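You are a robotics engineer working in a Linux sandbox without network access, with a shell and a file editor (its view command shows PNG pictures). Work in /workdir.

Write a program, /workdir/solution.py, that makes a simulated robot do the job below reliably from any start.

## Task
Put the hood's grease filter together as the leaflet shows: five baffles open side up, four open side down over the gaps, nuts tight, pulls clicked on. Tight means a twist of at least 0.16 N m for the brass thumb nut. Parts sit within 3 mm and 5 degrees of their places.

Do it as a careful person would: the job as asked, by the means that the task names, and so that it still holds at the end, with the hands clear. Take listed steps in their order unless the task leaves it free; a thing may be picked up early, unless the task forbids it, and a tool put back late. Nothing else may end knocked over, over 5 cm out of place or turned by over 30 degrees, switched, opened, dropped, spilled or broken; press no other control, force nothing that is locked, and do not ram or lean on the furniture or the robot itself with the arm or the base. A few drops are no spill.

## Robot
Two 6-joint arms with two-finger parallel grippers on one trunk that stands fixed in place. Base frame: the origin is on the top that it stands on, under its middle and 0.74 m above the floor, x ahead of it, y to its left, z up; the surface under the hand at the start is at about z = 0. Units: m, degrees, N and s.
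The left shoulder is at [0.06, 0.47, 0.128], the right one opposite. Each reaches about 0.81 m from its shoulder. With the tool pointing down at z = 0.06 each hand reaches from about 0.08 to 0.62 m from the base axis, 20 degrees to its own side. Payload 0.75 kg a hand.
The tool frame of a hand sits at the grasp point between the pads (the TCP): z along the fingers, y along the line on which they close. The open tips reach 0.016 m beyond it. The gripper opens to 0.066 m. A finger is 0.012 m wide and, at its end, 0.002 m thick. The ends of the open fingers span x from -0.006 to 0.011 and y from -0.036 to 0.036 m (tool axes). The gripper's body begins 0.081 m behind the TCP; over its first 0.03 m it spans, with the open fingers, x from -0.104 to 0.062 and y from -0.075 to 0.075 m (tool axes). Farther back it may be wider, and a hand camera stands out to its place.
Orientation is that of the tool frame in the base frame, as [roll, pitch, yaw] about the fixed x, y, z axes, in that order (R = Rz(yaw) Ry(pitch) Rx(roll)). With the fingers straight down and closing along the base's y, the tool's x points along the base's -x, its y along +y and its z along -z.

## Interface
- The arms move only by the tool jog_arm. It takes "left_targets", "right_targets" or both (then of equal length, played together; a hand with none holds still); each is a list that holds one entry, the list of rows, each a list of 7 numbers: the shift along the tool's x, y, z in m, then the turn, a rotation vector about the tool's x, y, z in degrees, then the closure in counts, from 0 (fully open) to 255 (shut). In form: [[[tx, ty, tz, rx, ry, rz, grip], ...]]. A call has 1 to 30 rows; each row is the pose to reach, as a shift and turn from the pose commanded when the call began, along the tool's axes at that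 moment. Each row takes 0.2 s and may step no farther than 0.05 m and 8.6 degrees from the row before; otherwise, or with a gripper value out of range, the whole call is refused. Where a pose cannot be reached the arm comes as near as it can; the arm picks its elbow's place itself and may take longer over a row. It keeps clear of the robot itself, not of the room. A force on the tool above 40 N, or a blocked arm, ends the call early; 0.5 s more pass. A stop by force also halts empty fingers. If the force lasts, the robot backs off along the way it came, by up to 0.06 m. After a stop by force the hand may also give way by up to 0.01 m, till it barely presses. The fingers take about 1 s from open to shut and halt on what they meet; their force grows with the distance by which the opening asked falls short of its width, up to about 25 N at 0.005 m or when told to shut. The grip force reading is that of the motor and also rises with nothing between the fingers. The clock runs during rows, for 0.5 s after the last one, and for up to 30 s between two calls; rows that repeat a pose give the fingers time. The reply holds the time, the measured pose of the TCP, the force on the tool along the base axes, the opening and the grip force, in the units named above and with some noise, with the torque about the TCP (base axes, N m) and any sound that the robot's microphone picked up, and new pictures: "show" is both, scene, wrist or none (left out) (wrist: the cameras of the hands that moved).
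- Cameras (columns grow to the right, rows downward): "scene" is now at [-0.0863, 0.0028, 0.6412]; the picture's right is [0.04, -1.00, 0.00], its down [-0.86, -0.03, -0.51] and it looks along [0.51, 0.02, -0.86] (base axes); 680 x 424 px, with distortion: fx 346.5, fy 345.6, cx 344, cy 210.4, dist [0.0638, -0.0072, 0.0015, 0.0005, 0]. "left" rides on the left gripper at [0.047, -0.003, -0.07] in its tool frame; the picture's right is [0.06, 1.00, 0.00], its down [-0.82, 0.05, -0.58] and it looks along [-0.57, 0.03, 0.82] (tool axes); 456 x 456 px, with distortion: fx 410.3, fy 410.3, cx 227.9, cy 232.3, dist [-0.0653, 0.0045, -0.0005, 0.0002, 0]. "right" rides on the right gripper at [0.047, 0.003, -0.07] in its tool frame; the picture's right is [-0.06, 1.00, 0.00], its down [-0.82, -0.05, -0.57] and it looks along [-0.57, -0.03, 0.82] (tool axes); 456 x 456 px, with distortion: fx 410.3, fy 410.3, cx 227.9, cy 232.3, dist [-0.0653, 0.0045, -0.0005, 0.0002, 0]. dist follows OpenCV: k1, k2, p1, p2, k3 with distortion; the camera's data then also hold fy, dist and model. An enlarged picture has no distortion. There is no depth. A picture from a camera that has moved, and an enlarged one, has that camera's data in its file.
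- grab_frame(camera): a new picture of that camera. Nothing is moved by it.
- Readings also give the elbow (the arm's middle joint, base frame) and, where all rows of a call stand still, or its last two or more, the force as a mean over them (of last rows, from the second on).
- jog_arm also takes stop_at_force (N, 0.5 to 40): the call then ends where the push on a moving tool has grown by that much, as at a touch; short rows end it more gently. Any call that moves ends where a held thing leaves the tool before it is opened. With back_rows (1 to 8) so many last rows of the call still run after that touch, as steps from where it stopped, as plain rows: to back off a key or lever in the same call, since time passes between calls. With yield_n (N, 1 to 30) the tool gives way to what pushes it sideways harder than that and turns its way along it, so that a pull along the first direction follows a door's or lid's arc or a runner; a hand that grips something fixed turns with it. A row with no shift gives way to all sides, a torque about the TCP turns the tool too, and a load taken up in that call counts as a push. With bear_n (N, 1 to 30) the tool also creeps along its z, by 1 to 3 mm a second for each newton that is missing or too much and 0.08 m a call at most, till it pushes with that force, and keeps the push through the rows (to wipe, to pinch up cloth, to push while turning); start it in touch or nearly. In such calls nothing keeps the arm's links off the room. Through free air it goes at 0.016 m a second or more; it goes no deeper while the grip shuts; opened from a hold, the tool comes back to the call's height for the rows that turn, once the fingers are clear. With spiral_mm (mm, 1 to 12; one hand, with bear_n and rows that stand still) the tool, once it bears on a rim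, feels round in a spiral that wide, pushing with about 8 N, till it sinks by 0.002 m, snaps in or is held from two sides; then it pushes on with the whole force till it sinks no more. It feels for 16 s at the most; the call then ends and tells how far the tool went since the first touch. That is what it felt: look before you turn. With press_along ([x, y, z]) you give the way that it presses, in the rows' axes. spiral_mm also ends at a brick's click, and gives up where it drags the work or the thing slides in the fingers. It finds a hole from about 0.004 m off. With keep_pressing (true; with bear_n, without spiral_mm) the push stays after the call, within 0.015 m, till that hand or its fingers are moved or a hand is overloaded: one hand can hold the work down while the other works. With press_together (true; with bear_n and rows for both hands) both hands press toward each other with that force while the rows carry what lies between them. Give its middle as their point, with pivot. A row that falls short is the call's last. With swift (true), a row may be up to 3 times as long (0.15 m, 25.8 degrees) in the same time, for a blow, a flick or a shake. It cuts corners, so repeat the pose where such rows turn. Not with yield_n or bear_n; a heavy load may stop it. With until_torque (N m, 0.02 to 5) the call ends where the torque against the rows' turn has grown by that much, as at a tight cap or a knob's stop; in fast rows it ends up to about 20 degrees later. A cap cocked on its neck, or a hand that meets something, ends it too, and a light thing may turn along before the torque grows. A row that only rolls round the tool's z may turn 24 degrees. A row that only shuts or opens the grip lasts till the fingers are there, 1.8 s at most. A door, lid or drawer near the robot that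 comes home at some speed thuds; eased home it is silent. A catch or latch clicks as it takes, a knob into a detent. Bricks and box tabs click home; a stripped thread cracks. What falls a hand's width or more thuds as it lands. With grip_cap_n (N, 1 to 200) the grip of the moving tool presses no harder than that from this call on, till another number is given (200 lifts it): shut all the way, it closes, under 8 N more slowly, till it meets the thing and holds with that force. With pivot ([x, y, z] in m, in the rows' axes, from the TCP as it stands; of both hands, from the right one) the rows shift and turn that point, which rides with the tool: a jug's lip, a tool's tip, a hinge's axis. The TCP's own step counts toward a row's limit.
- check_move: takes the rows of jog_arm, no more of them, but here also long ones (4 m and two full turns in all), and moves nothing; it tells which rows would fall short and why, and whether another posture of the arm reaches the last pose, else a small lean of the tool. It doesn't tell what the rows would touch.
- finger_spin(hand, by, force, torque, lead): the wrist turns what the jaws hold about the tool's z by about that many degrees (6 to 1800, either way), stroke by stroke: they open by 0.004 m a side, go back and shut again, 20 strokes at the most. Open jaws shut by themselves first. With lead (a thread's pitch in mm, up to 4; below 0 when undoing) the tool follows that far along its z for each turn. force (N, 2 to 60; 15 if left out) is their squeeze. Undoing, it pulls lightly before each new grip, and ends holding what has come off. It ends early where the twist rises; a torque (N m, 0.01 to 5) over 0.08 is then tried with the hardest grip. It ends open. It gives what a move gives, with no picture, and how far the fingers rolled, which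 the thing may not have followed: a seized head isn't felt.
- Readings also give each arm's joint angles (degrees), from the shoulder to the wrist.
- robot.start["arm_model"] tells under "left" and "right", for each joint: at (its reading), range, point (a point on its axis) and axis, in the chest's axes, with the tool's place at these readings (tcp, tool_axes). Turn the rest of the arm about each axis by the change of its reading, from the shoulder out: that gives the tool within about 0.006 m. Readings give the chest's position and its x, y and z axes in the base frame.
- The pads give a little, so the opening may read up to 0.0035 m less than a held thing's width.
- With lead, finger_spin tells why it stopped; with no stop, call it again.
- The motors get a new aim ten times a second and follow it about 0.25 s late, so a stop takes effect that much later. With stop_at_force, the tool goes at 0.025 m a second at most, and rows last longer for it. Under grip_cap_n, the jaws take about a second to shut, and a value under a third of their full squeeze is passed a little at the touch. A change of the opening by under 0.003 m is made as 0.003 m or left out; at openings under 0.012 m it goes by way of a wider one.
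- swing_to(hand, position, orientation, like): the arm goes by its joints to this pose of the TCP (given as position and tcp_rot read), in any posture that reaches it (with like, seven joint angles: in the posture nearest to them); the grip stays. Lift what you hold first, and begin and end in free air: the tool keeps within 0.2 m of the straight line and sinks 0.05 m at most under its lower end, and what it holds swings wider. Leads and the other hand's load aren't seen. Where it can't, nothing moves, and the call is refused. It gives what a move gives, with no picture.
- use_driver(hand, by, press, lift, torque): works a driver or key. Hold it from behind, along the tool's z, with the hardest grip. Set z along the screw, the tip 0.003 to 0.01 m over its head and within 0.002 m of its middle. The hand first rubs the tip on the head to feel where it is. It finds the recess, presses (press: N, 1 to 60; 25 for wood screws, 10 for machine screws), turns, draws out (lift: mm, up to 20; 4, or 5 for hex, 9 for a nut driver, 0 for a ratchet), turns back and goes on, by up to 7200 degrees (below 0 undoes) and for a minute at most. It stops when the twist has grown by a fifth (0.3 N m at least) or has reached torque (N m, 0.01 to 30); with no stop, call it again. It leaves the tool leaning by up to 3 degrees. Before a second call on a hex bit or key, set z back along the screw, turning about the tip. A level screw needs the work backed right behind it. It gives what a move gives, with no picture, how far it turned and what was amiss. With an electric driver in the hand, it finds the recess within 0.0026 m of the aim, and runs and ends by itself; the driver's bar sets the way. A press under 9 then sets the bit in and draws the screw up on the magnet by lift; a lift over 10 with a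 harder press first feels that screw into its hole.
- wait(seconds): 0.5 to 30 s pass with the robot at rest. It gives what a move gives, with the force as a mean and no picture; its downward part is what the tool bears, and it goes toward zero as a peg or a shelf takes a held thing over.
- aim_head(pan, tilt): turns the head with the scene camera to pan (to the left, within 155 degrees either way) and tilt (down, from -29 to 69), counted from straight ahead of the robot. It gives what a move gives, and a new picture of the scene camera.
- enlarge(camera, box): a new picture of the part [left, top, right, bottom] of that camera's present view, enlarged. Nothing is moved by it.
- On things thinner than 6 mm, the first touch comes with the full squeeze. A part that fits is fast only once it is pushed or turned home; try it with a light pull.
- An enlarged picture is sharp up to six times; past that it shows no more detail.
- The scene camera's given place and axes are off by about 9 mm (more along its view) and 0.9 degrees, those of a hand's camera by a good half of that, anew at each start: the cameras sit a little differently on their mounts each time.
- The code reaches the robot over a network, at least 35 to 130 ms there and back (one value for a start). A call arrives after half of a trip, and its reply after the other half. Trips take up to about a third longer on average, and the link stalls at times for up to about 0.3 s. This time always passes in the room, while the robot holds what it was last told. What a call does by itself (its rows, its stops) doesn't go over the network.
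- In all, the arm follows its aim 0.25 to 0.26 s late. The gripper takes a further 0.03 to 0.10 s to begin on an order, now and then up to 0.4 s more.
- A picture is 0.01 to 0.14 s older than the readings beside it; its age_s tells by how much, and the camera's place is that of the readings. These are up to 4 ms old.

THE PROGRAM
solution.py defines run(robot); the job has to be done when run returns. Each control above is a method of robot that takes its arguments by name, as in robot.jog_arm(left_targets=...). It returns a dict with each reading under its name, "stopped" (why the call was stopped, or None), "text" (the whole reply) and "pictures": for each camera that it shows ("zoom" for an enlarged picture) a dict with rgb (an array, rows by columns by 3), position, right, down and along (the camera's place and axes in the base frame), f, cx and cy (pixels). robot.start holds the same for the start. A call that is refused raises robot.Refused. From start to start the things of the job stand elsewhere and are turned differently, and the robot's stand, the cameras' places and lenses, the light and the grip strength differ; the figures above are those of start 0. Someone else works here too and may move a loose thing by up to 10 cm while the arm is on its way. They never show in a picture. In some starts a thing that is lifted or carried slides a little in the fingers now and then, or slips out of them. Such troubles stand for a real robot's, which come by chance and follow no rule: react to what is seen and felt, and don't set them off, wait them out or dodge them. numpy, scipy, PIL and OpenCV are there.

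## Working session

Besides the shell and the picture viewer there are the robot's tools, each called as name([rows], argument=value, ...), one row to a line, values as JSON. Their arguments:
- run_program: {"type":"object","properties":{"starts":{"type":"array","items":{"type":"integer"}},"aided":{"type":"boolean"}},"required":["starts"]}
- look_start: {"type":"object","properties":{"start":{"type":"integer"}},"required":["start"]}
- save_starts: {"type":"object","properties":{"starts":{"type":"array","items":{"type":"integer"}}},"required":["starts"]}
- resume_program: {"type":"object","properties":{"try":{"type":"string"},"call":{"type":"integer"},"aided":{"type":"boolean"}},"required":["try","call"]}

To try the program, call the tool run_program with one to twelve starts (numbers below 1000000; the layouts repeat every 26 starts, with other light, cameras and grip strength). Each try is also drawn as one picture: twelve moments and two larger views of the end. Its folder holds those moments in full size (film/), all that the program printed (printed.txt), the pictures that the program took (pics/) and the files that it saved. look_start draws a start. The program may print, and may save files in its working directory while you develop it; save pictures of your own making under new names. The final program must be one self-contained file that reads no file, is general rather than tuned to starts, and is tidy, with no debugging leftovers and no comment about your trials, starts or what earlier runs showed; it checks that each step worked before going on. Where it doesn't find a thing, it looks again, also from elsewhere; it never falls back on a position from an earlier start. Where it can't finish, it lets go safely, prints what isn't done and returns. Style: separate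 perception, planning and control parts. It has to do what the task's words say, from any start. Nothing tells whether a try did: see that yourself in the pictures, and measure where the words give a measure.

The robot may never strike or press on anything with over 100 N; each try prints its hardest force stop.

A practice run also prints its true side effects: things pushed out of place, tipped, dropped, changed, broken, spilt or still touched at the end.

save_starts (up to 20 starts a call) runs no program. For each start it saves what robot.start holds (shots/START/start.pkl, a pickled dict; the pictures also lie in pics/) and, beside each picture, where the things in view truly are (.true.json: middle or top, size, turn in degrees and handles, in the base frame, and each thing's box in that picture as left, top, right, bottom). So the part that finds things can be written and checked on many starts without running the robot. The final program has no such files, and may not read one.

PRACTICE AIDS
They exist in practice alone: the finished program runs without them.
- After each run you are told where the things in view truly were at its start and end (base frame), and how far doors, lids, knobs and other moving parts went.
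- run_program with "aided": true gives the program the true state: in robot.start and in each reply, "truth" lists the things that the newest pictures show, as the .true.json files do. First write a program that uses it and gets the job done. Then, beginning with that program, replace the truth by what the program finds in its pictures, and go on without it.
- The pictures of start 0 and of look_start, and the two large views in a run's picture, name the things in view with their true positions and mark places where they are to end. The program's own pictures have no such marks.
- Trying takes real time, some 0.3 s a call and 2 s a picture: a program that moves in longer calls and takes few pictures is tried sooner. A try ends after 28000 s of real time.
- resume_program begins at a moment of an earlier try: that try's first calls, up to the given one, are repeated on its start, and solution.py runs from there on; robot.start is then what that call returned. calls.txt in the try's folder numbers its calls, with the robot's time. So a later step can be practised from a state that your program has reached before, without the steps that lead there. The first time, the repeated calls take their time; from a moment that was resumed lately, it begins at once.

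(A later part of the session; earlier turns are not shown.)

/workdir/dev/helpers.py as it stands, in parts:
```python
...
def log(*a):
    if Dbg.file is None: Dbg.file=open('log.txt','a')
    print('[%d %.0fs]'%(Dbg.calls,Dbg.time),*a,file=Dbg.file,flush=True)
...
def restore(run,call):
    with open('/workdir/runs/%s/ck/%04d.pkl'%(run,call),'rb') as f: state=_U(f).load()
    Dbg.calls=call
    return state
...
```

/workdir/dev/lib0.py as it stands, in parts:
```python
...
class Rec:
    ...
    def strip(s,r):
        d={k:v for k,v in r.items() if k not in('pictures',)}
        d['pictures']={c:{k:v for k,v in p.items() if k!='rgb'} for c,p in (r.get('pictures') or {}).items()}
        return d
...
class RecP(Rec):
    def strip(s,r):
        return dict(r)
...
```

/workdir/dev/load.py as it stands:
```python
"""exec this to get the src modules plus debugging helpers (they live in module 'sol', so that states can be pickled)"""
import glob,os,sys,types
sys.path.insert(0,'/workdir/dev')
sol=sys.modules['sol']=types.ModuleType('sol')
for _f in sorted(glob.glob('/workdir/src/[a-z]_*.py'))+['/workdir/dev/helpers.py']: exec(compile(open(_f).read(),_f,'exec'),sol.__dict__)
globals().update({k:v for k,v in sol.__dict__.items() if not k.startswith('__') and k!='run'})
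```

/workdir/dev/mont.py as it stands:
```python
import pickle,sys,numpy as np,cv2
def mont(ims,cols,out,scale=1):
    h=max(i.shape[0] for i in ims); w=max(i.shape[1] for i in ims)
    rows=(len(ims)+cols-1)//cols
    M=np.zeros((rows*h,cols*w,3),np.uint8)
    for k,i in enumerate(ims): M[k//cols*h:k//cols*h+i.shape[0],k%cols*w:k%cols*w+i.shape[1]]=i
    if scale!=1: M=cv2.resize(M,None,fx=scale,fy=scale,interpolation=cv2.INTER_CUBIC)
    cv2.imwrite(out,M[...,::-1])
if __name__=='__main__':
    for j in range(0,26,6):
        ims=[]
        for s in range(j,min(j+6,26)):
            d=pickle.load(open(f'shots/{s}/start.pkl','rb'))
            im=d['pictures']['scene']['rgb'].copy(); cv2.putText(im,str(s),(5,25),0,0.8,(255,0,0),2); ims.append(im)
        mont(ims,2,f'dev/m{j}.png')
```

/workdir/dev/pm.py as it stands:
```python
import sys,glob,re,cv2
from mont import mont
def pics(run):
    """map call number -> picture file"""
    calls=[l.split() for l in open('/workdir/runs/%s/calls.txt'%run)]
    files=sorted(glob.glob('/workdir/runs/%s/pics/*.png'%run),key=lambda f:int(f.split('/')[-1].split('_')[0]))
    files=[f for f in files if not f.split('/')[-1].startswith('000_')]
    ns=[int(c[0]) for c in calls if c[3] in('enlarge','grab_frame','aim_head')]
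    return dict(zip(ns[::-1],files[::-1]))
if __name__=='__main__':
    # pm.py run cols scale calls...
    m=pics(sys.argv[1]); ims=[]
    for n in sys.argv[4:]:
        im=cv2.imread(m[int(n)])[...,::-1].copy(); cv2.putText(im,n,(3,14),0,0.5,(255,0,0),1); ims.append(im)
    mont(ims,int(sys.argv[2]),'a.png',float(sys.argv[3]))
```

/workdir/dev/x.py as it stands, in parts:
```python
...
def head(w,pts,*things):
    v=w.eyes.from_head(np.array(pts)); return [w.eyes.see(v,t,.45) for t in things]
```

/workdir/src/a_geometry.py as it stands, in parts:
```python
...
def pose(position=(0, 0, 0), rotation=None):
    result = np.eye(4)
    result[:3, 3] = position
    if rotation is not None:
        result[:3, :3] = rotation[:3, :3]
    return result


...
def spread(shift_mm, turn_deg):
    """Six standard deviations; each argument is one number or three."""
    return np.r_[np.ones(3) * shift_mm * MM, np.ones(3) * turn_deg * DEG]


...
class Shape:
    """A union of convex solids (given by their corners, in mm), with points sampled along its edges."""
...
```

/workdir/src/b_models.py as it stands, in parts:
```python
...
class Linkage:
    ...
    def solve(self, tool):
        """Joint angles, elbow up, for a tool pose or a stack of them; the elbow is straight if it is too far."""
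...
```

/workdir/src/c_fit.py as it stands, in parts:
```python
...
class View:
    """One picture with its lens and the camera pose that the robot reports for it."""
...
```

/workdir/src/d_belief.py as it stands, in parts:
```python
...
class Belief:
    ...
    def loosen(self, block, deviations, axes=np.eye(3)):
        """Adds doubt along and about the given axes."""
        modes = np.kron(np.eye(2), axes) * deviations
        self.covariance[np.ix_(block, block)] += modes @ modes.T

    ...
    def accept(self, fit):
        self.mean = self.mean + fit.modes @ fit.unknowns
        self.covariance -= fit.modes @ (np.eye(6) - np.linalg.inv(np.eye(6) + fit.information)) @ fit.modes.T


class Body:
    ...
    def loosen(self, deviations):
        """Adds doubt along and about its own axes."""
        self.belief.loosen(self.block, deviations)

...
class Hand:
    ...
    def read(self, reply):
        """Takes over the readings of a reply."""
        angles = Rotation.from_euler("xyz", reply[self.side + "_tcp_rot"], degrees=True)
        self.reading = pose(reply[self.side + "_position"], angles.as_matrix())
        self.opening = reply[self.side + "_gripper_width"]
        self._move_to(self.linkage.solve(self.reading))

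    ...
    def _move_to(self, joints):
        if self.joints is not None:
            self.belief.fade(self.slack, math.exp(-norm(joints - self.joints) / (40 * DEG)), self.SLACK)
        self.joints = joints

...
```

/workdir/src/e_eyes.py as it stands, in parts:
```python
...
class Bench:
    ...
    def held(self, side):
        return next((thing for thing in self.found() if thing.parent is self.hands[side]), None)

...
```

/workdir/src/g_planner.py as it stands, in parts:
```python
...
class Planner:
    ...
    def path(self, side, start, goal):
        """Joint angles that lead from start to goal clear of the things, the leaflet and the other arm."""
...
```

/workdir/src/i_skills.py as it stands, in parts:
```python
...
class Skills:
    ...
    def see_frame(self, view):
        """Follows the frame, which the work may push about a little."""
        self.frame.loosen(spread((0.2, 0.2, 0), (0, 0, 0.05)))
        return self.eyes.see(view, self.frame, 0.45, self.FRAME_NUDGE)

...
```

```bash
cd /workdir; cat > dev/crop.py <<'E'
import sys,cv2,numpy as np
from pm import pics
from mont import mont
# crop.py run scale x0 y0 x1 y1 calls...   raw and overlay side by side
run,k=sys.argv[1],float(sys.argv[2]); x0,y0,x1,y1=map(int,sys.argv[3:7]); m=pics(run); ims=[]
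import os
for n in sys.argv[7:]:
    for f in (m[int(n)],next((p for p in ('/workdir/runs/%s/fits/%04d%s.jpg'%(run,int(n),h) for h in ('','H')) if os.path.exists(p)),m[int(n)])):
        im=cv2.resize(cv2.imread(f)[y0:y1,x0:x1,::-1],None,fx=k,fy=k,interpolation=cv2.INTER_CUBIC).copy(); cv2.putText(im,n,(3,14),0,0.5,(255,0,0),1); ims.append(im)
mont(ims,2 if (x1-x0)*k>400 else 4,'/workdir/a.png',1.0)
E
cd dev; python crop.py 025_start36 1.3 0 0 456 456 204 206; grep -n -A12 finger_spin ../runs/027_start28/solution.py | head -40; cat ../runs/027_start28/printed.txt | head -30
```

```text
38:    t=link.call('finger_spin',hand='right',by=360,force=15); rep('spin'); print(t['text'][-300:])
16.3 there dq [-0.1  0.1 -0.5 -0.  -0.  -0. ] dx [2.  0.3 1.6] F [-8. -9. -2.] tw -0.00
[47.8, 57.5, 0.0, 27.4, 2.3, 92.2, -168.1]
17.1 swing -168 dq [-0.2  0.2 -1.8  0.   1.2 -0.1] dx [ 1.9 -0.3  7.5] F [-7. -9. -0.] tw -0.00
22.1 swing 168 dq [-0.1  0.2  0.  -0.  -0.1 -0.3] dx [ 1.1 -1.  -2.3] F [ 4.  4. -1.] tw 0.02
27.1 swing -168 dq [-0.1  0.3  0.8 -0.  -0.7  0.2] dx [ 0.9 -1.3 -6.7] F [10. 10. -0.] tw -0.01
31.4 swing 100 dq [-0.1  0.   0.1 -0.1 -0.2 -0.1] dx [ 1.3 -0.9 -0.8] F [6. 6. 1.] tw 0.01
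35.6 swing -168 dq [-0.1  0.1 -0.2 -0.   0.1  0.4] dx [ 1.2 -0.7  0.1] F [-4. -4. -2.] tw -0.04
38.5 swing 0 dq [-0.1 -0.   0.2  0.  -0.1 -0.3] dx [ 0.5 -0.9 -0.9] F [-2. -3. -1.] tw 0.01
39.6 swing 24 dq [-0.1  0.   0.5  0.  -0.4 -0.1] dx [ 0.8 -1.  -3.1] F [-2. -3. -1.] tw -0.02
40.7 swing 48 dq [-0.1 -0.1 -0.2 -0.1  0.2 -0.2] dx [ 1.2 -0.9  1.9] F [1. 1. 1.] tw -0.01
41.7 swing 72 dq [-0.1  0.1 -0.5 -0.   0.2 -0.5] dx [ 1.3 -0.4  1.8] F [6. 7. 1.] tw -0.03
45.6 swing -168 dq [-0.1  0.1  0.1  0.1 -0.3  0.1] dx [ 1.1 -0.3 -2. ] F [8. 9. 2.] tw 0.00
48.5 roll fwd dq [-0.1 -0.  -0.6  0.   0.3 -0.6] dx [ 1.3 -0.2  3.4] F [-0. -0.  0.] tw -0.01
51.5 roll back dq [-0.1  0.  -0.  -0.   0.1  0.4] dx [ 1.  -1.1  0.1] F [-4. -5. -2.] tw 0.02
54.5 roll fwd dq [-0.1  0.   0.  -0.  -0.2 -0.5] dx [ 1.4 -0.6 -0.4] F [5. 6. 0.] tw -0.00
57.4 roll back dq [-0.1  0.1 -0.5 -0.   0.3  0.4] dx [ 1.2 -0.9  1.5] F [5. 6. 0.] tw 0.01
58.2 swing -168 dq [-0.1 -0.1 -0.4 -0.1  0.3  0.3] dx [ 1.5 -0.5  3.9] F [-6. -6. -2.] tw -0.01
60.8 until False dq [-0.1 -0.2 -0.4 -0.   0.3 -0.5] dx [ 1.5 -0.7  4.5] F [-7. -8. -1.] tw 0.02
64.3 wait dq [-0.1 -0.1 -0.9 -0.1  0.6 -0.4] dx [ 1.7 -0.5  5.9] F [-6. -6. -1.] tw -0.03
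65.1 roll dq [-0.1 -0.  -0.8 -0.   0.6  0.3] dx [ 1.4 -0.6  4.7] F [3. 4. 0.] tw 0.01
66.2 follow dq [-0.1  0.  -0.9 -0.1  0.7  0.2] dx [ 1.3 -0.6  4.6] F [3. 3. 0.] tw -0.01
69.8 wait dq [-0.1 -0.1 -0.6 -0.1  0.5  0.2] dx [ 1.2 -0.7  4.2] F [2. 2. 0.] tw -0.02
72.5 until False dq [-0.1 -0.1  0.6  0.1 -0.5 -0.4] dx [ 0.8 -0.7 -1.9] F [ 4.  3. -0.] tw 0.01
76.0 wait dq [-0.1 -0.2  0.6  0.1 -0.5 -0.3] dx [ 0.8 -0.8 -1.5] F [ 2.  4. -1.] tw 0.04
77.1 roll dq [-0.1 -0.1  0.3  0.1 -0.3  0.1] dx [ 0.8 -0.4 -0.8] F [7. 8. 0.] tw -0.02
78.3 follow dq [-0.1 -0.1  0.4  0.1 -0.3  0.1] dx [ 0.8 -0.5 -0.7] F [3. 4. 0.] tw -0.00
81.8 wait dq [-0.1 -0.2  0.6  0.  -0.5  0.1] dx [ 0.9 -0.5 -0.3] F [ 2.  3. -0.] tw 0.03
84.0 until False dq [-0.1  0.  -0.3 -0.   0.2 -0.5] dx [ 0.9 -0.7  1.5] F [-0. -1. -1.] tw 0.03
87.6 wait dq [-0.1 -0.1 -0.1 -0.  -0.  -0.4] dx [ 1.1 -0.5  1.8] F [-1. -0. -0.] tw 0.02
88.3 roll dq [-0.1 -0.1 -0.4  0.   0.3  0.4] dx [ 1.  -0.6  3.1] F [-6. -6. -1.] tw 0.03
```

View /workdir/a.png

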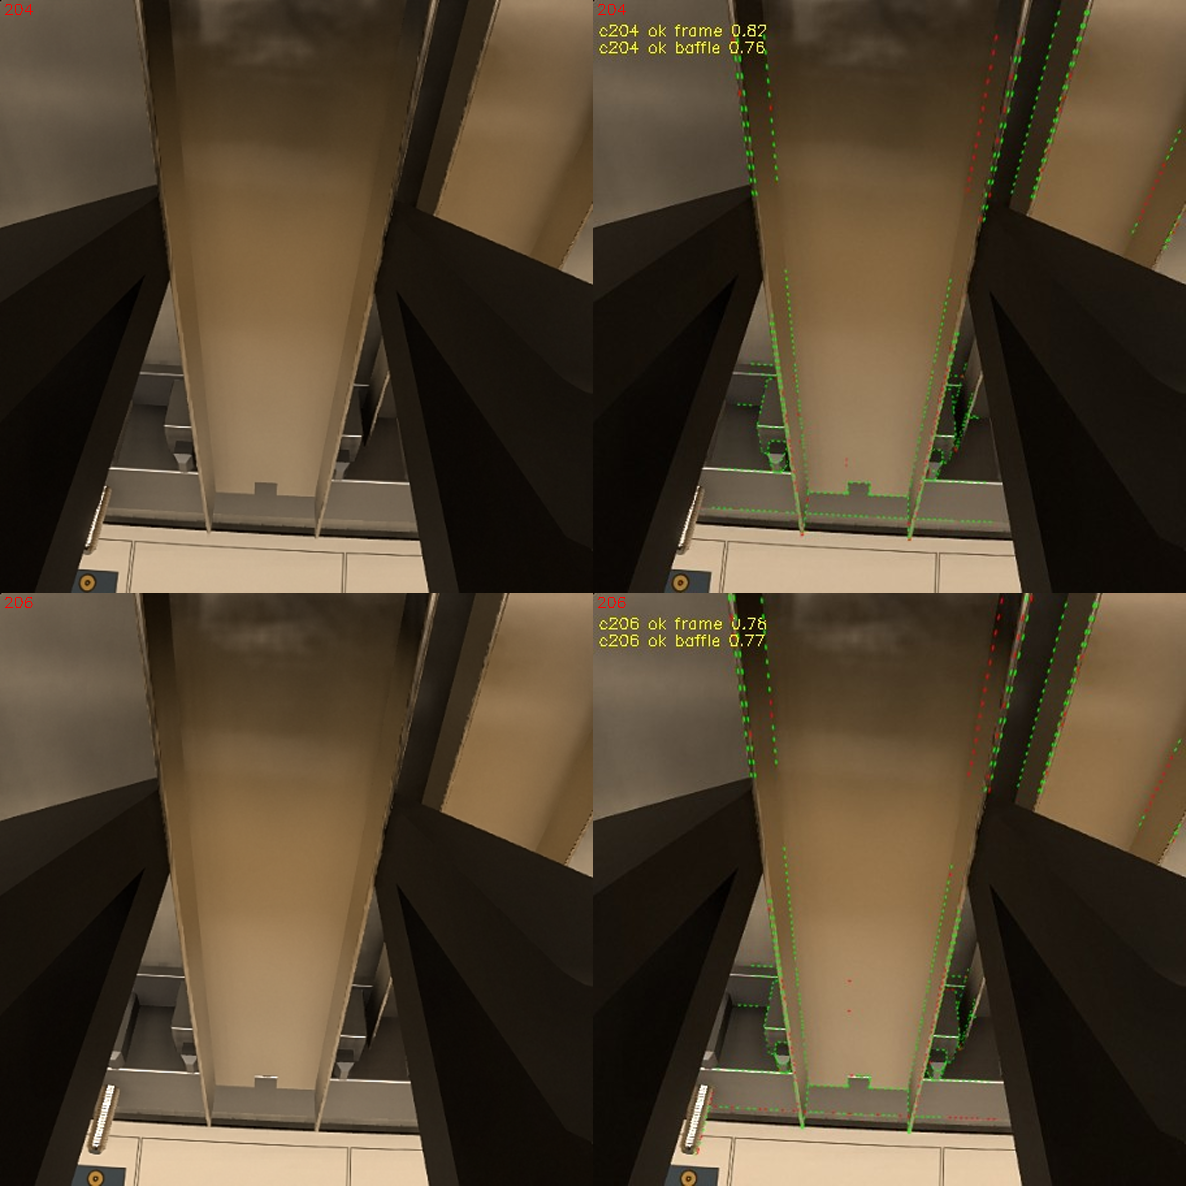

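```bash
cd /workdir; awk '{n=substr($1,2)+0} n>=159 && n<=212' runs/025_start36/log.txt | sed -E 's/ +/ /g; s/\[ /[/g; s/ \]/]/g' | grep -v -E "dq|misfit" | cut -c1-190 | head -120
```

```text
[159 197s] ok w frame 0.83 ext 215 u 1.6 [-0.6 0.6 0.2 0. 0. -0.2] of 0.83/96 0.82/91 (#0)
[159 197s] ok w baffle 0.77 ext 90 u 1.2 [0.6 0.2 -0.2 -0. -0.2 0.1] of 0.77/34 0.79/37 (#0)
[159 197s] ok H frame 0.90 ext 266 u 0.9 [0. 0. -0.2 -0. 0. 0.1] of 0.90/138 0.89/137 (#0)
[159 197s] ok H baffle 0.78 ext 50 u 0.1 [-0. 0. -0. -0. -0. 0.] of 0.78/20 0.90/21 (#0)
[159 197s] TRUTH baffle err [1. -1. -0.] frame err [-1.3 -1.5 -0.] foot/top err [-0.1 0.1] true rel [-1. 1. 11.] yaw -89.0 -89.0 tilt 0
[159 197s] CK real 431 cpu 49 open [4, 4, 2, 4, 2]
[159 197s] PICK lower baffle [0. -48.] left (331 277 16.0 yaw -0.2 tilt 0.0) grip [4. 0. 12. 0. -0. 0.] 0.8s
[161 201s] try baffle (331 277 16.0 yaw -0.2 tilt 0.0)
[161 201s] ok w baffle 0.92 ext 88 u 0.4 [0.5 0.1 0.3 -0. -0.1 -0.] of 0.92/48 0.94/22 (#0)
[162 203s] slid l 57 [1.8 0.5 0.9 0. -0.2 -0.2] [2. -1. 2.]
[163 203s] ok w baffle 0.83 ext 94 u 1.0 [0.8 -0.3 -0. -0. -0.1 0.1] of 0.83/41 0.83/43 (#0)
[164 205s] slid l 29 [-0.7 -1. 1.2 0.2 0.1 0.3] [2. -1. 2.]
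[165 206s] open l 0 -> 31.0 [1. 0. 4.] [-0.4 -1.2 0.6 0.1 -0. 0.3]
[166 208s] slid l 103 [-1.7 0.8 -2.3 0.5 0.4 0.3] [-0. -1. -5.]
[167 208s] ok w frame 0.77 ext 21 u 1.1 [1. -0.9 0.8 -0.1 -0.1 0.] of 0.77/7 (#0)
[167 208s] ok w baffle 0.79 ext 86 u 1.1 [0.8 0. -0.4 -0.2 -0.4 -0.1] of 0.79/35 0.83/39 (#0)
[167 208s] TRUTH baffle err [2.9 0.2 -0.9] frame err [-1.1 -1.7 -0.] foot/top err [-0. -1.8] true rel [-1. 206. 90.] yaw -90.0 -89.0 tilt 1
[167 208s] CK real 456 cpu 51 open [4, 4, 2, 4, 2]
[167 208s] MOVE seat left (329 24 11.0 yaw 0.5 tilt 0.1) held [2.6 -0.1 13.5 0.2 0.5 0.1] 0.3s
[169 211s] ok w frame 0.87 ext 91 u 0.7 [-1.1 0.1 0.6 -0. -0. -0.2] of 0.78/35 0.87/44 (#1)
[169 211s] ok w baffle 0.84 ext 87 u 0.5 [0.3 -0. 0. -0.1 0.1 -0.] of 0.84/40 0.85/41 (#0)
[169 211s] TRUTH baffle err [3.7 -0.2 -1.6] frame err [-2.4 -1.5 -0.] foot/top err [-1.4 -2.9] true rel [-4. -49. 91.] yaw -90.0 -89.0 tilt 1
[170 214s] slid l 54 [-0.3 -1.3 0.2 -0.2 0.2 -0.] [0. -1. 2.]
[172 214s] ok w frame 0.82 ext 139 u 1.1 [0.6 0.5 -0.3 -0. 0. -0.1] of 0.82/60 0.82/61 (#0)
[172 214s] ok w baffle 0.82 ext 87 u 0.3 [0.1 -0. -0. -0.1 0. 0.] of 0.82/38 0.83/39 (#0)
[172 214s] ok H frame 0.93 ext 254 u 1.8 [0.7 -0.6 -0.1 -0. -0. 0.2] of 0.93/138 0.94/138 (#0)
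[172 214s] ok H baffle 0.86 ext 70 u 1.3 [-4. 0.3 2.1 0.2 -0.1 -0.3] of 0.81/25 0.86/32 (#1)
[172 214s] TRUTH baffle err [-1.4 -0.6 0.1] frame err [-1.2 -1.5 -0.] foot/top err [0.9 -0.8] true rel [-3. -49. 42.] yaw -89.0 -89.0 tilt 1
[173 216s] slid l 52 [-0.7 -0.6 0.6 0.1 0.1 -0.] [-2. 3. 0.]
[174 216s] ok w frame 0.82 ext 130 u 0.9 [0.1 0.3 0. 0. -0. -0.] of 0.82/57 0.82/57 (#0)
[174 216s] ok w baffle 0.84 ext 87 u 1.4 [4.8 -0.2 -2.1 0.1 0.3 0.4] of 0.79/31 0.84/39 (#1)
[174 216s] TRUTH baffle err [3.9 -1.1 -1.2] frame err [-1.2 -1.3 -0.] foot/top err [-1.4 -1.9] true rel [0. -48. 40.] yaw -89.0 -89.0 tilt 1
[175 217s] slid l 50 [0.4 0.6 -2.9 0.3 0.2 0.2] [6. -9. -1.]
[176 217s] ok w frame 0.82 ext 130 u 0.5 [-0. 0. -0.1 -0. -0. -0.] of 0.82/58 0.82/57 (#0)
[176 217s] ok w baffle 0.85 ext 88 u 0.2 [0.1 -0. 0. 0. 0. 0.] of 0.85/41 0.84/40 (#0)
[176 217s] TRUTH baffle err [3.8 -1.2 -1.] frame err [-1.3 -1.3 -0.] foot/top err [-0.8 -1.2] true rel [-3. -46. 38.] yaw -89.0 -89.0 tilt 1
[177 219s] slid l 53 [0.4 1. -0.4 0.1 -0.1 -0.] [6. -10. -2.]
[178 219s] ok w frame 0.82 ext 134 u 0.9 [0.1 -0.1 0. -0. -0. -0.] of 0.82/58 0.82/58 (#0)
[178 219s] ok w baffle 0.84 ext 87 u 0.1 [0. -0. 0. 0. 0. 0.] of 0.84/40 0.81/38 (#0)
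[178 219s] TRUTH baffle err [3.7 -1. -1.3] frame err [-1.3 -1.3 -0.] foot/top err [-1.4 -1.3] true rel [-3. -46. 41.] yaw -90.0 -89.0 tilt 0
[179 221s] slid l 44 [0.7 0.2 4.1 -0.4 -0.4 -0.1] [0. -1. 3.]
[180 221s] ok w frame 0.82 ext 146 u 0.8 [0.1 -0.1 0.1 -0. -0. -0.] of 0.82/64 0.82/63 (#0)
[180 221s] ok w baffle 0.84 ext 90 u 0.4 [-0.7 -0. 0.1 -0. 1.7 -0.] of 0.70/28 0.84/41 (#1)
[180 221s] TRUTH baffle err [2.5 -1.1 -0.7] frame err [-1.3 -1.3 -0.] foot/top err [-0.3 -1.1] true rel [-2. -47. 32.] yaw -90.0 -89.0 tilt 2
[181 225s] slid l 42 [-0. -0.7 2.3 -0.8 -0.4 0.4] [5. -9. 1.]
[182 225s] ok w frame 0.85 ext 146 u 0.7 [-0.1 0.1 -0.2 0. 0. -0.] of 0.85/68 0.85/69 (#0)
[182 225s] ok w baffle 0.81 ext 88 u 0.6 [0.2 -0. -0.1 -0. 2.8 0.1] of 0.50/10 0.81/37 (#1)
[182 225s] TRUTH baffle err [2.9 -1.1 -1.7] frame err [-1.3 -1.3 -0.] foot/top err [-0.5 -1.9] true rel [-2. -48. 31.] yaw -89.0 -89.0 tilt 3
[183 227s] slid l 70 [-2.3 1. -1.6 0.1 0.2 -0.] [0. 0. -5.]
[184 227s] ok w frame 0.82 ext 125 u 0.9 [-0.1 -0. -0.1 -0. 0. 0.1] of 0.82/54 0.81/53 (#0)
[184 227s] ok w baffle 0.84 ext 88 u 0.4 [0.3 0. -0. 0. 0.1 -0.] of 0.84/40 0.82/39 (#0)
[184 227s] TRUTH baffle err [3.7 -0.7 -1.6] frame err [-1.3 -1.3 -0.] foot/top err [-1.2 -0.9] true rel [-5. -46. 58.] yaw -90.0 -89.0 tilt 3
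[185 229s] slid l 55 [-0.2 -1.1 1.4 -0.4 -0.1 0.2] [2. -4. 0.]
[187 229s] ok w frame 0.80 ext 144 u 0.9 [0. -0. 0.2 -0. -0. -0.1] of 0.80/59 0.81/61 (#0)
[187 229s] ok w baffle 0.83 ext 88 u 0.2 [0.1 0. -0. 0. 0. -0.] of 0.83/39 0.83/40 (#0)
[187 229s] ok H frame 0.91 ext 258 u 1.0 [0.2 -0.2 -0.1 -0. -0. 0.1] of 0.91/136 0.93/137 (#0)
[187 229s] ok H baffle 0.79 ext 68 u 1.6 [-5.5 0.3 1.8 0.1 0.3 -0.5] of 0.61/14 0.79/26 (#1)
[187 229s] TRUTH baffle err [-2.1 -1.1 0.7] frame err [-1.2 -1.5 -0.] foot/top err [0.2 1.2] true rel [-3. -48. 42.] yaw -89.0 -89.0 tilt 0
[188 231s] slid l 51 [-1.8 0.1 -0.1 0. 0.2 -0.2] [-4. 7. -1.]
[189 231s] ok w frame 0.78 ext 126 u 0.8 [-0. 0.2 0. 0. -0. -0.] of 0.78/50 0.79/53 (#0)
[189 231s] ok w baffle 0.81 ext 87 u 1.4 [5.5 -0.1 -2. -0. -0.4 0.4] of 0.73/28 0.81/36 (#1)
[189 231s] TRUTH baffle err [3.8 -1.1 -0.9] frame err [-1.2 -1.4 -0.] foot/top err [-1.1 -0.7] true rel [0. -47. 39.] yaw -89.0 -89.0 tilt 0
[190 233s] slid l 52 [0.2 1.7 -1.7 0.2 0.1 0.1] [4. -6. -2.]
[191 233s] ok w frame 0.81 ext 135 u 0.9 [-0. 0.2 -0. 0. -0. -0.] of 0.81/58 0.81/58 (#0)
[191 233s] ok w baffle 0.81 ext 88 u 0.2 [0. -0. -0. -0.1 -0. 0.] of 0.81/38 0.81/38 (#0)
[191 233s] TRUTH baffle err [3.4 -1.3 -0.6] frame err [-1.2 -1.2 -0.] foot/top err [-0.8 -1.3] true rel [-3. -45. 39.] yaw -90.0 -89.0 tilt 0
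[192 235s] slid l 56 [0.1 -0.6 2.3 -0.1 -0. 0.1] [-3. 7. -2.]
[193 235s] ok w frame 0.83 ext 129 u 0.6 [0.1 -0.1 0.1 -0. -0. -0.] of 0.83/58 0.82/56 (#0)
[193 235s] ok w baffle 0.83 ext 88 u 0.2 [0.1 -0. 0. 0. 0. 0.] of 0.83/40 0.82/39 (#0)
[193 235s] TRUTH baffle err [3.6 -1.5 -0.7] frame err [-1.2 -1.2 -0.] foot/top err [-0.8 -1.5] true rel [-3. -47. 43.] yaw -89.0 -89.0 tilt 0
[194 237s] slid l 44 [0.9 -1. 3.7 -0.4 -0.2 0.2] [2. 0. 5.]
[195 237s] ok w frame 0.75 ext 161 u 0.8 [0. 0.2 0.1 0. -0. -0.] of 0.75/59 0.76/60 (#0)
[195 237s] ok w baffle 0.79 ext 87 u 0.4 [-0.5 0. -0. 0. 2.1 0.1] of 0.56/15 0.79/35 (#1)
[195 237s] TRUTH baffle err [2.8 -1.2 -1.4] frame err [-1.3 -1.1 -0.] foot/top err [-1.1 -0.7] true rel [-2. -48. 32.] yaw -89.0 -89.0 tilt 2
[196 242s] slid l 43 [1.3 -1.1 2.3 -0.5 -0. 0.3] [6. -9. 0.]
[197 242s] ok w frame 0.82 ext 149 u 0.7 [-0.2 -0.2 -0. -0. 0. -0.] of 0.82/65 0.82/67 (#0)
[197 242s] ok w baffle 0.78 ext 86 u 0.6 [0.2 0. -0.2 0. 2.7 0.1] of 0.55/12 0.78/34 (#1)
[197 242s] TRUTH baffle err [2.9 -1.6 -0.9] frame err [-1.3 -1.2 -0.] foot/top err [-1. -0.9] true rel [-1. -47. 30.] yaw -89.0 -89.0 tilt 3
[198 243s] slid l 69 [-0.3 -0.1 -2.4 0.3 0.2 -0.] [0. -0. -4.]
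[199 243s] ok w frame 0.85 ext 113 u 0.7 [-0. -0.1 -0. -0. -0. 0.1] of 0.85/52 0.87/55 (#0)
[199 243s] ok w baffle 0.77 ext 85 u 0.4 [0.4 0. -0. -0. 0.1 -0.] of 0.77/33 0.77/33 (#0)
[199 243s] TRUTH baffle err [4. -1.6 -1.4] frame err [-1.4 -1.2 -0.] foot/top err [-1. -0.9] true rel [-3. -46. 57.] yaw -90.0 -89.0 tilt 3
[200 245s] slid l 53 [0. -1.5 -0.2 -0.1 -0.1 -0.1] [1. -3. 1.]
[202 245s] ok w frame 0.74 ext 137 u 0.7 [0.1 0.2 -0.1 0.1 -0. -0.1] of 0.74/49 0.74/49 (#0)
[202 245s] ok w baffle 0.78 ext 85 u 0.2 [0.1 0. -0. 0. 0. -0.] of 0.78/34 0.81/36 (#0)
[202 245s] ok H frame 0.92 ext 250 u 1.1 [0.3 -0.4 -0. 0. -0. 0.] of 0.92/134 0.93/132 (#0)
[202 245s] ok H baffle 0.79 ext 66 u 1.7 [-5.3 0.3 1.5 0.1 0.2 -0.5] of 0.58/9 0.79/25 (#1)
[202 245s] TRUTH baffle err [-1.8 -0.7 0.5] frame err [-1.1 -1.5 -0.] foot/top err [-0. 1.] true rel [-3. -48. 40.] yaw -90.0 -89.0 tilt 0
[203 247s] slid l 53 [-0.5 0.9 0.5 -0.1 0.1 0.1] [-2. 7. -1.]
[204 247s] ok w frame 0.82 ext 118 u 0.4 [-0. 0.1 -0.1 -0. -0. -0.] of 0.82/51 0.83/52 (#0)
[204 247s] ok w baffle 0.76 ext 86 u 1.3 [5.4 -0.1 -1.1 0.1 0. 0.4] of 0.69/24 0.76/32 (#1)
[204 247s] TRUTH baffle err [4.1 -1.2 -0.8] frame err [-1.1 -1.4 -0.] foot/top err [-0.2 -0.4] true rel [1. -46. 40.] yaw -89.0 -89.0 tilt 0
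[205 249s] slid l 52 [0.7 -0.7 -1.3 0.1 -0.3 -0.] [5. -9. -1.]
[206 249s] ok w frame 0.78 ext 132 u 0.7 [0.1 0. 0.1 -0. -0. -0.] of 0.78/53 0.76/50 (#0)
[206 249s] ok w baffle 0.77 ext 86 u 0.3 [0.3 -0. -0.1 0. 0. -0.] of 0.77/33 0.80/36 (#0)
[206 249s] TRUTH baffle err [4.5 -1.4 -0.8] frame err [-1.2 -1.4 -0.] foot/top err [-0. -0.6] true rel [-3. -47. 39.] yaw -89.0 -89.0 tilt 0
[207 251s] slid l 45 [1.5 -0.9 5.1 -0.6 -0.2 0.2] [1. 0. 4.]
[208 251s] ok w frame 0.83 ext 147 u 0.8 [-0.2 0.2 -0.1 0. 0. -0.] of 0.83/65 0.84/68 (#0)
[208 251s] ok w baffle 0.77 ext 84 u 0.6 [-0. 0. -0.4 0. 2.6 0.1] of 0.49/8 0.77/32 (#1)
[208 251s] TRUTH baffle err [4. -0.7 -0.5] frame err [-1.2 -1.3 -0.] foot/top err [-1.2 0.3] true rel [-2. -48. 31.] yaw -89.0 -89.0 tilt 2
[209 256s] slid l 44 [0.9 -1.2 3.8 -0.3 -0. 0.] [4. -7. 0.]
[210 256s] ok w frame 0.79 ext 159 u 0.9 [-0.1 -0.1 0.2 -0. -0. -0.1] of 0.79/65 0.79/65 (#0)
[210 256s] ok w baffle 0.76 ext 80 u 0.6 [0.3 0. -0.3 0. 2.8 0.1] of 0.43/3 0.76/30 (#1)
[210 256s] TRUTH baffle err [4.6 -0.9 -0.8] frame err [-1.3 -1.3 -0.] foot/top err [-1. 0.5] true rel [-3. -48. 31.] yaw -89.0 -89.0 tilt 2
[211 258s] slid l 71 [-0.8 0.1 -0.7 0.3 0.4 0.1] [-0. 0. -5.]
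[211 258s] SETBACK the lower baffle doesn't go into its seat
[212 259s] slid l 104 [-0.9 0.1 -0.9 0.3 0.4 -0.1] [-1. -0. -4.]
[212 259s] CK real 583 cpu 59 open [4, 4, 2, 4, 2]
[212 259s] MOVE seat left (329 25 11.0 yaw 0.5 tilt 0.1) held [-2.5 -0. 13.7 -0.2 -15. -0.2] 0.3s
```

```bash
cd /workdir; cd dev; python crop.py 025_start36 4 140 330 290 440 204 206; tail -12 ../runs/027_start28/printed.txt; grep -B1 -A6 -i "spin" ../runs/016_start0/printed.txt | cut -c1-260 | head -40
```

```text
89.5 follow dq [-0.1 -0.2 -0.5  0.   0.4  0.4] dx [ 1.  -0.4  4.7] F [-6. -8. -2.] tw -0.02
93.1 wait dq [-0.1  0.  -1.   0.   0.6  0.3] dx [ 1.1 -0.2  5. ] F [-5. -5. -1.] tw -0.03
97.7 swing -168 dq [-0.1 -0.  -0.2  0.  -0.  -0. ] dx [ 1.4 -0.4  1.5] F [2. 3. 0.] tw 0.02
100.9 spin dq [-0.1 -0.1  0.3  0.  -0.5 -0. ] dx [ 1.5 -0.3 -0.5] F [7. 8. 1.] tw -0.00
t_joint angles: [47.8, 57.3, 0.0, 28.2, 2.4, 91.8, -168.1]
right_elbow: [0.2508, -0.259, 0.2399]
chest position: [0.0, 0.0, 0.1281]
chest axes: [[1.0, 0.0, 0.0], [0.0, 1.0, 0.0], [0.0, 0.0, 1.0]]
head pan, tilt: [-4.9, 64.1]
fingers rolled: 0.0
strokes: 0
stopped: the jaws are shut, and hold nothing
```

View /workdir/a.png

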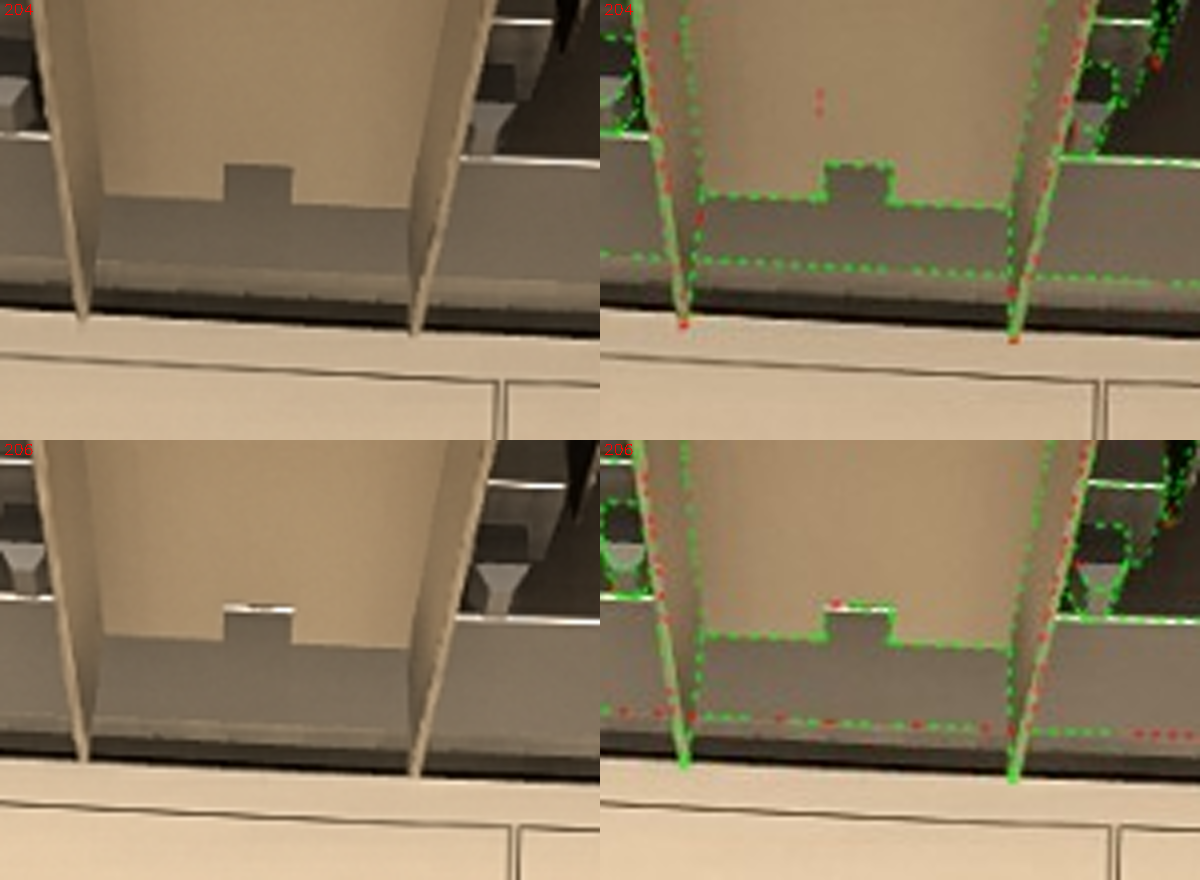

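```bash
cd /workdir; cat runs/025_start36/pics/$(ls runs/025_start36/pics | grep left.json | tail -1); cat > dev/replay.py <<'E'
"""offline replay of stored pictures against checkpoints"""
import json,re,os,glob
from pm import pics as _pics
def picture(run,call,_c={}):
    if run not in _c: _c[run]=_pics(run)
    f=_c[run][call]; d=json.load(open(f[:-4]+'.json')); d['rgb']=cv2.imread(f)[...,::-1]
    d['name']=f[:-4].split('_')[-1]
    return d
def view_of(job,run,call):
    d=picture(run,call); v=View(d)
    if d['name'] in SIDES:
        h=job.bench.hands[d['name']]; h._move_to(h.linkage.solve(v.reported@inv(h.camera.nominal))); v.camera=h.camera; v.side=d['name']
    else:
        job.eyes.head.nominal=v.reported; v.camera=job.eyes.head; v.side=None
    return v
def cks(run): return sorted(int(f[-8:-4]) for f in glob.glob('/workdir/runs/%s/ck/*.pkl'%run))
def loglines(run):
    out=[]
    for l in open('/workdir/runs/%s/log.txt'%run):
        m=re.match(r'\[(\d+) \d+s\] (.*)',l)
        if m: out.append((int(m.group(1)),re.sub(' +',' ',m.group(2).strip())))
    return out
def nums(s): return np.array([float(x) for x in re.findall(r'-?\d+\.?\d*',s)])
E
cat > dev/t7.py <<'E'
exec(open('/workdir/dev/load.py').read()); exec(open('/workdir/dev/replay.py').read())
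import matplotlib
E
python dev/t7.py; python - <<'E'
import sys; sys.path.insert(0,'/workdir/dev')
from pm import pics
import cv2,numpy as np
from mont import mont
m=pics('025_start36'); ims=[]
for n,box in ((167,(95,0,155,45)),(167,(295,0,355,45)),(167,(140,360,200,420)),(167,(205,360,265,420)),(163,(100,0,160,45)),(163,(270,0,330,45))):
    x0,y0,x1,y1=box; ims.append(cv2.resize(cv2.imread(m[n])[y0:y0+45,x0:x1,::-1],None,fx=9,fy=9,interpolation=cv2.INTER_CUBIC))
mont(ims,2,'/workdir/a.png',1.0)
E
```

```text
{"position": [0.2372, 0.0221, 0.0708], "right": [-0.0164, 0.9982, -0.0577], "down": [0.3277, 0.0599, 0.9428], "along": [0.9446, -0.0034, -0.3281], "f": 410.3, "cx": 227.9, "cy": 232.3, "fy": 410.3, "dist": [-0.0653, 0.0045, -0.0005, 0.0002, 0], "model": "radial", "age_s": 0.021}Traceback (most recent call last):
  File "/workdir/dev/t7.py", line 2, in <module>
    import matplotlib
ModuleNotFoundError: No module named 'matplotlib'
```

View /workdir/a.png

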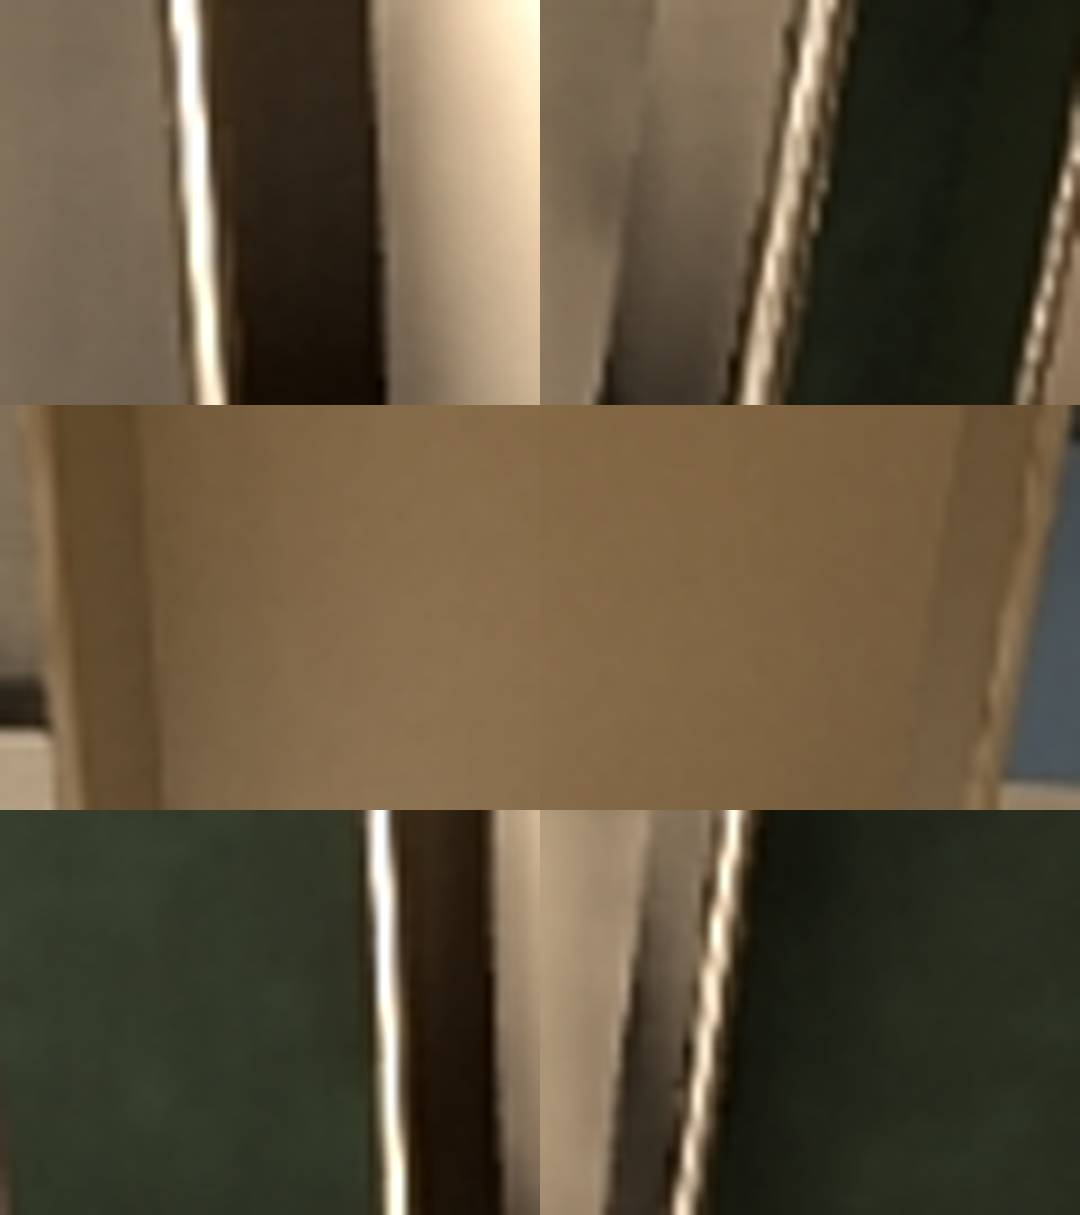

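```bash
cd /workdir; cat > dev/t7.py <<'E'
exec(open('/workdir/dev/load.py').read()); exec(open('/workdir/dev/replay.py').read())
import sys
def baffle(t,w,half=16,top=7):
    S=[box((-97.3, 97.3), (-3.3, 3.3), (-7, -7+w))]
    for s in (1,-1):
        S+= [box((-105, 105), (s*(half-t), s*half), (-7, top)), box((-105, 105), (s*3.3, s*(half-t)), (-7, -7+w))]
    return Shape(S)
models={k:baffle(*eval(k)) for k in sys.argv[1:]}
res={}
for run in ['025_start%d'%s for s in (0,27,28,30,35,36,37,38)]:
    L=loglines(run); done=0
    for c in cks(run):
        here=[t for n,t in L if n==c]
        if not any(t.startswith('MOVE seat') for t in here): continue
        job=restore(run,c); side=next(s for s in SIDES if job.bench.held(s)); th=job.bench.held(side)
        if th.kind is not BAFFLES: continue
        tr=[(n,t) for n,t in L if n>c and t.startswith('TRUTH baffle')][:2]
        if len(tr)<2: continue
        e=nums(tr[1][1]); 
        if abs(e[0])>8: continue
        true=e[8:11]; n1,n2=tr[0][0],tr[1][0]
        calls=[n for n in range(n2-3,n2+1) if n in _pics(run) and n>n1]
        job.skills.see_frame(view_of(job,run,n1))
        for n in calls: job.skills.see_frame(view_of(job,run,n))
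        B=job.bench.belief; m0,c0=B.mean.copy(),B.covariance.copy()
        for k,shape in models.items():
            for n in (calls[0],calls[-1]):
                view_of(job,run,calls[0]); v=view_of(job,run,n); B.mean,B.covariance=m0.copy(),c0.copy()
                th.shape=shape; th.loosen(spread((6,0.3,4),(0.5,3,0.5))); f=job.eyes.fit(v,th); B.accept(f)
                err=(th.pose()[:3,3]-job.bench.frame.pose()[:3,3])*1000-true
                ahead=np.sign(-job.bench.hands[side].pose()[0,0])
                res.setdefault((k,'up' if th.pose()[2,2]>0 else 'down','w' if v.side else 'H'),[]).append([err[0]*(ahead if v.side else 1),err[1],err[2],f.support,int(run[9:])])
for k in sorted(res):
    a=np.array(res[k]); a=a[np.abs(a[:,0])<10]
    print(k,len(a),'/',len(res[k]),'median',np.median(a[:,:4],axis=0).round(2),'std',a[:,:3].std(0).round(2),'by run',[round(float(np.median(a[a[:,4]==r,0])),1) for r in np.unique(a[:,4])])
E
time python dev/t7.py 0.5,0.5 0.8,0.8 1.2,1.2 1.2,0.5
```

```text
('0.5,0.5', 'down', 'H') 23 / 23 median [ 0.73  0.35 -0.62  0.92] std [0.75 0.4  0.93] by run [0.5, 0.6, 0.3, 1.4, 0.9, 1.1]
('0.5,0.5', 'down', 'w') 22 / 23 median [-0.14  0.44 -0.11  0.77] std [3.53 0.39 0.56] by run [4.1, -0.7, -0.1, -0.5, -1.1, 4.4]
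('0.5,0.5', 'up', 'H') 33 / 33 median [ 0.3   0.29 -0.56  0.9 ] std [0.96 0.55 1.02] by run [0.2, 0.2, -0.4, 0.7, -1.1, 0.7, 0.7]
('0.5,0.5', 'up', 'w') 31 / 33 median [ 3.01  0.28 -0.74  0.81] std [1.53 0.61 0.71] by run [2.6, 2.3, 3.2, 2.1, 4.5, 3.2, 3.2]
('0.8,0.8', 'down', 'H') 23 / 23 median [ 0.78  0.34 -0.59  0.92] std [0.64 0.39 0.82] by run [0.6, 0.3, 0.5, 1.4, 1.0, 1.0]
('0.8,0.8', 'down', 'w') 21 / 23 median [ 0.03  0.41 -0.07  0.79] std [3.63 0.39 0.59] by run [4.4, -0.7, -0.1, -0.6, -0.8, 8.0]
('0.8,0.8', 'up', 'H') 33 / 33 median [ 0.21  0.22 -0.34  0.92] std [0.97 0.55 1.02] by run [-0.2, 0.1, -0.6, 0.4, -1.1, 0.7, 0.3]
('0.8,0.8', 'up', 'w') 31 / 33 median [1.43 0.29 0.11 0.8 ] std [0.77 0.62 0.59] by run [1.5, 0.5, 1.7, 1.3, 2.3, 1.2, 1.6]
('1.2,0.5', 'down', 'H') 23 / 23 median [ 0.49  0.31 -0.57  0.9 ] std [0.58 0.39 0.71] by run [0.5, -0.1, 0.4, 1.0, 0.5, 0.7]
('1.2,0.5', 'down', 'w') 22 / 23 median [-0.36  0.47 -0.21  0.76] std [4.02 0.4  0.55] by run [4.3, -0.7, -0.1, -0.7, -1.2, 9.2]
('1.2,0.5', 'up', 'H') 33 / 33 median [-0.25  0.26  0.03  0.88] std [0.97 0.56 1.17] by run [-0.3, -0.1, -0.6, 0.1, -1.2, -0.0, -0.2]
('1.2,0.5', 'up', 'w') 31 / 33 median [0.34 0.32 2.12 0.73] std [0.58 0.66 0.69] by run [0.4, 0.0, 0.4, 0.1, 0.8, 0.2, 0.3]
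('1.2,1.2', 'down', 'H') 23 / 23 median [ 0.7   0.36 -0.37  0.91] std [0.57 0.39 0.82] by run [0.7, 0.4, 0.4, 1.3, 0.8, 0.9]
('1.2,1.2', 'down', 'w') 21 / 23 median [ 0.1   0.41 -0.14  0.79] std [3.58 0.41 0.62] by run [4.3, -0.7, -0.1, 0.5, -0.9, 8.0]
('1.2,1.2', 'up', 'H') 33 / 33 median [-0.19  0.26 -0.07  0.88] std [1.   0.56 1.11] by run [-0.5, -0.2, -0.7, 0.0, -1.2, 0.1, -0.2]
('1.2,1.2', 'up', 'w') 32 / 33 median [-0.39  0.32  1.67  0.74] std [1.5  0.65 0.69] by run [-0.4, -1.2, -0.5, -0.6, 0.3, -0.5, -0.3]
real	1m22.198s
user	2m36.934s
sys	0m1.041s
```

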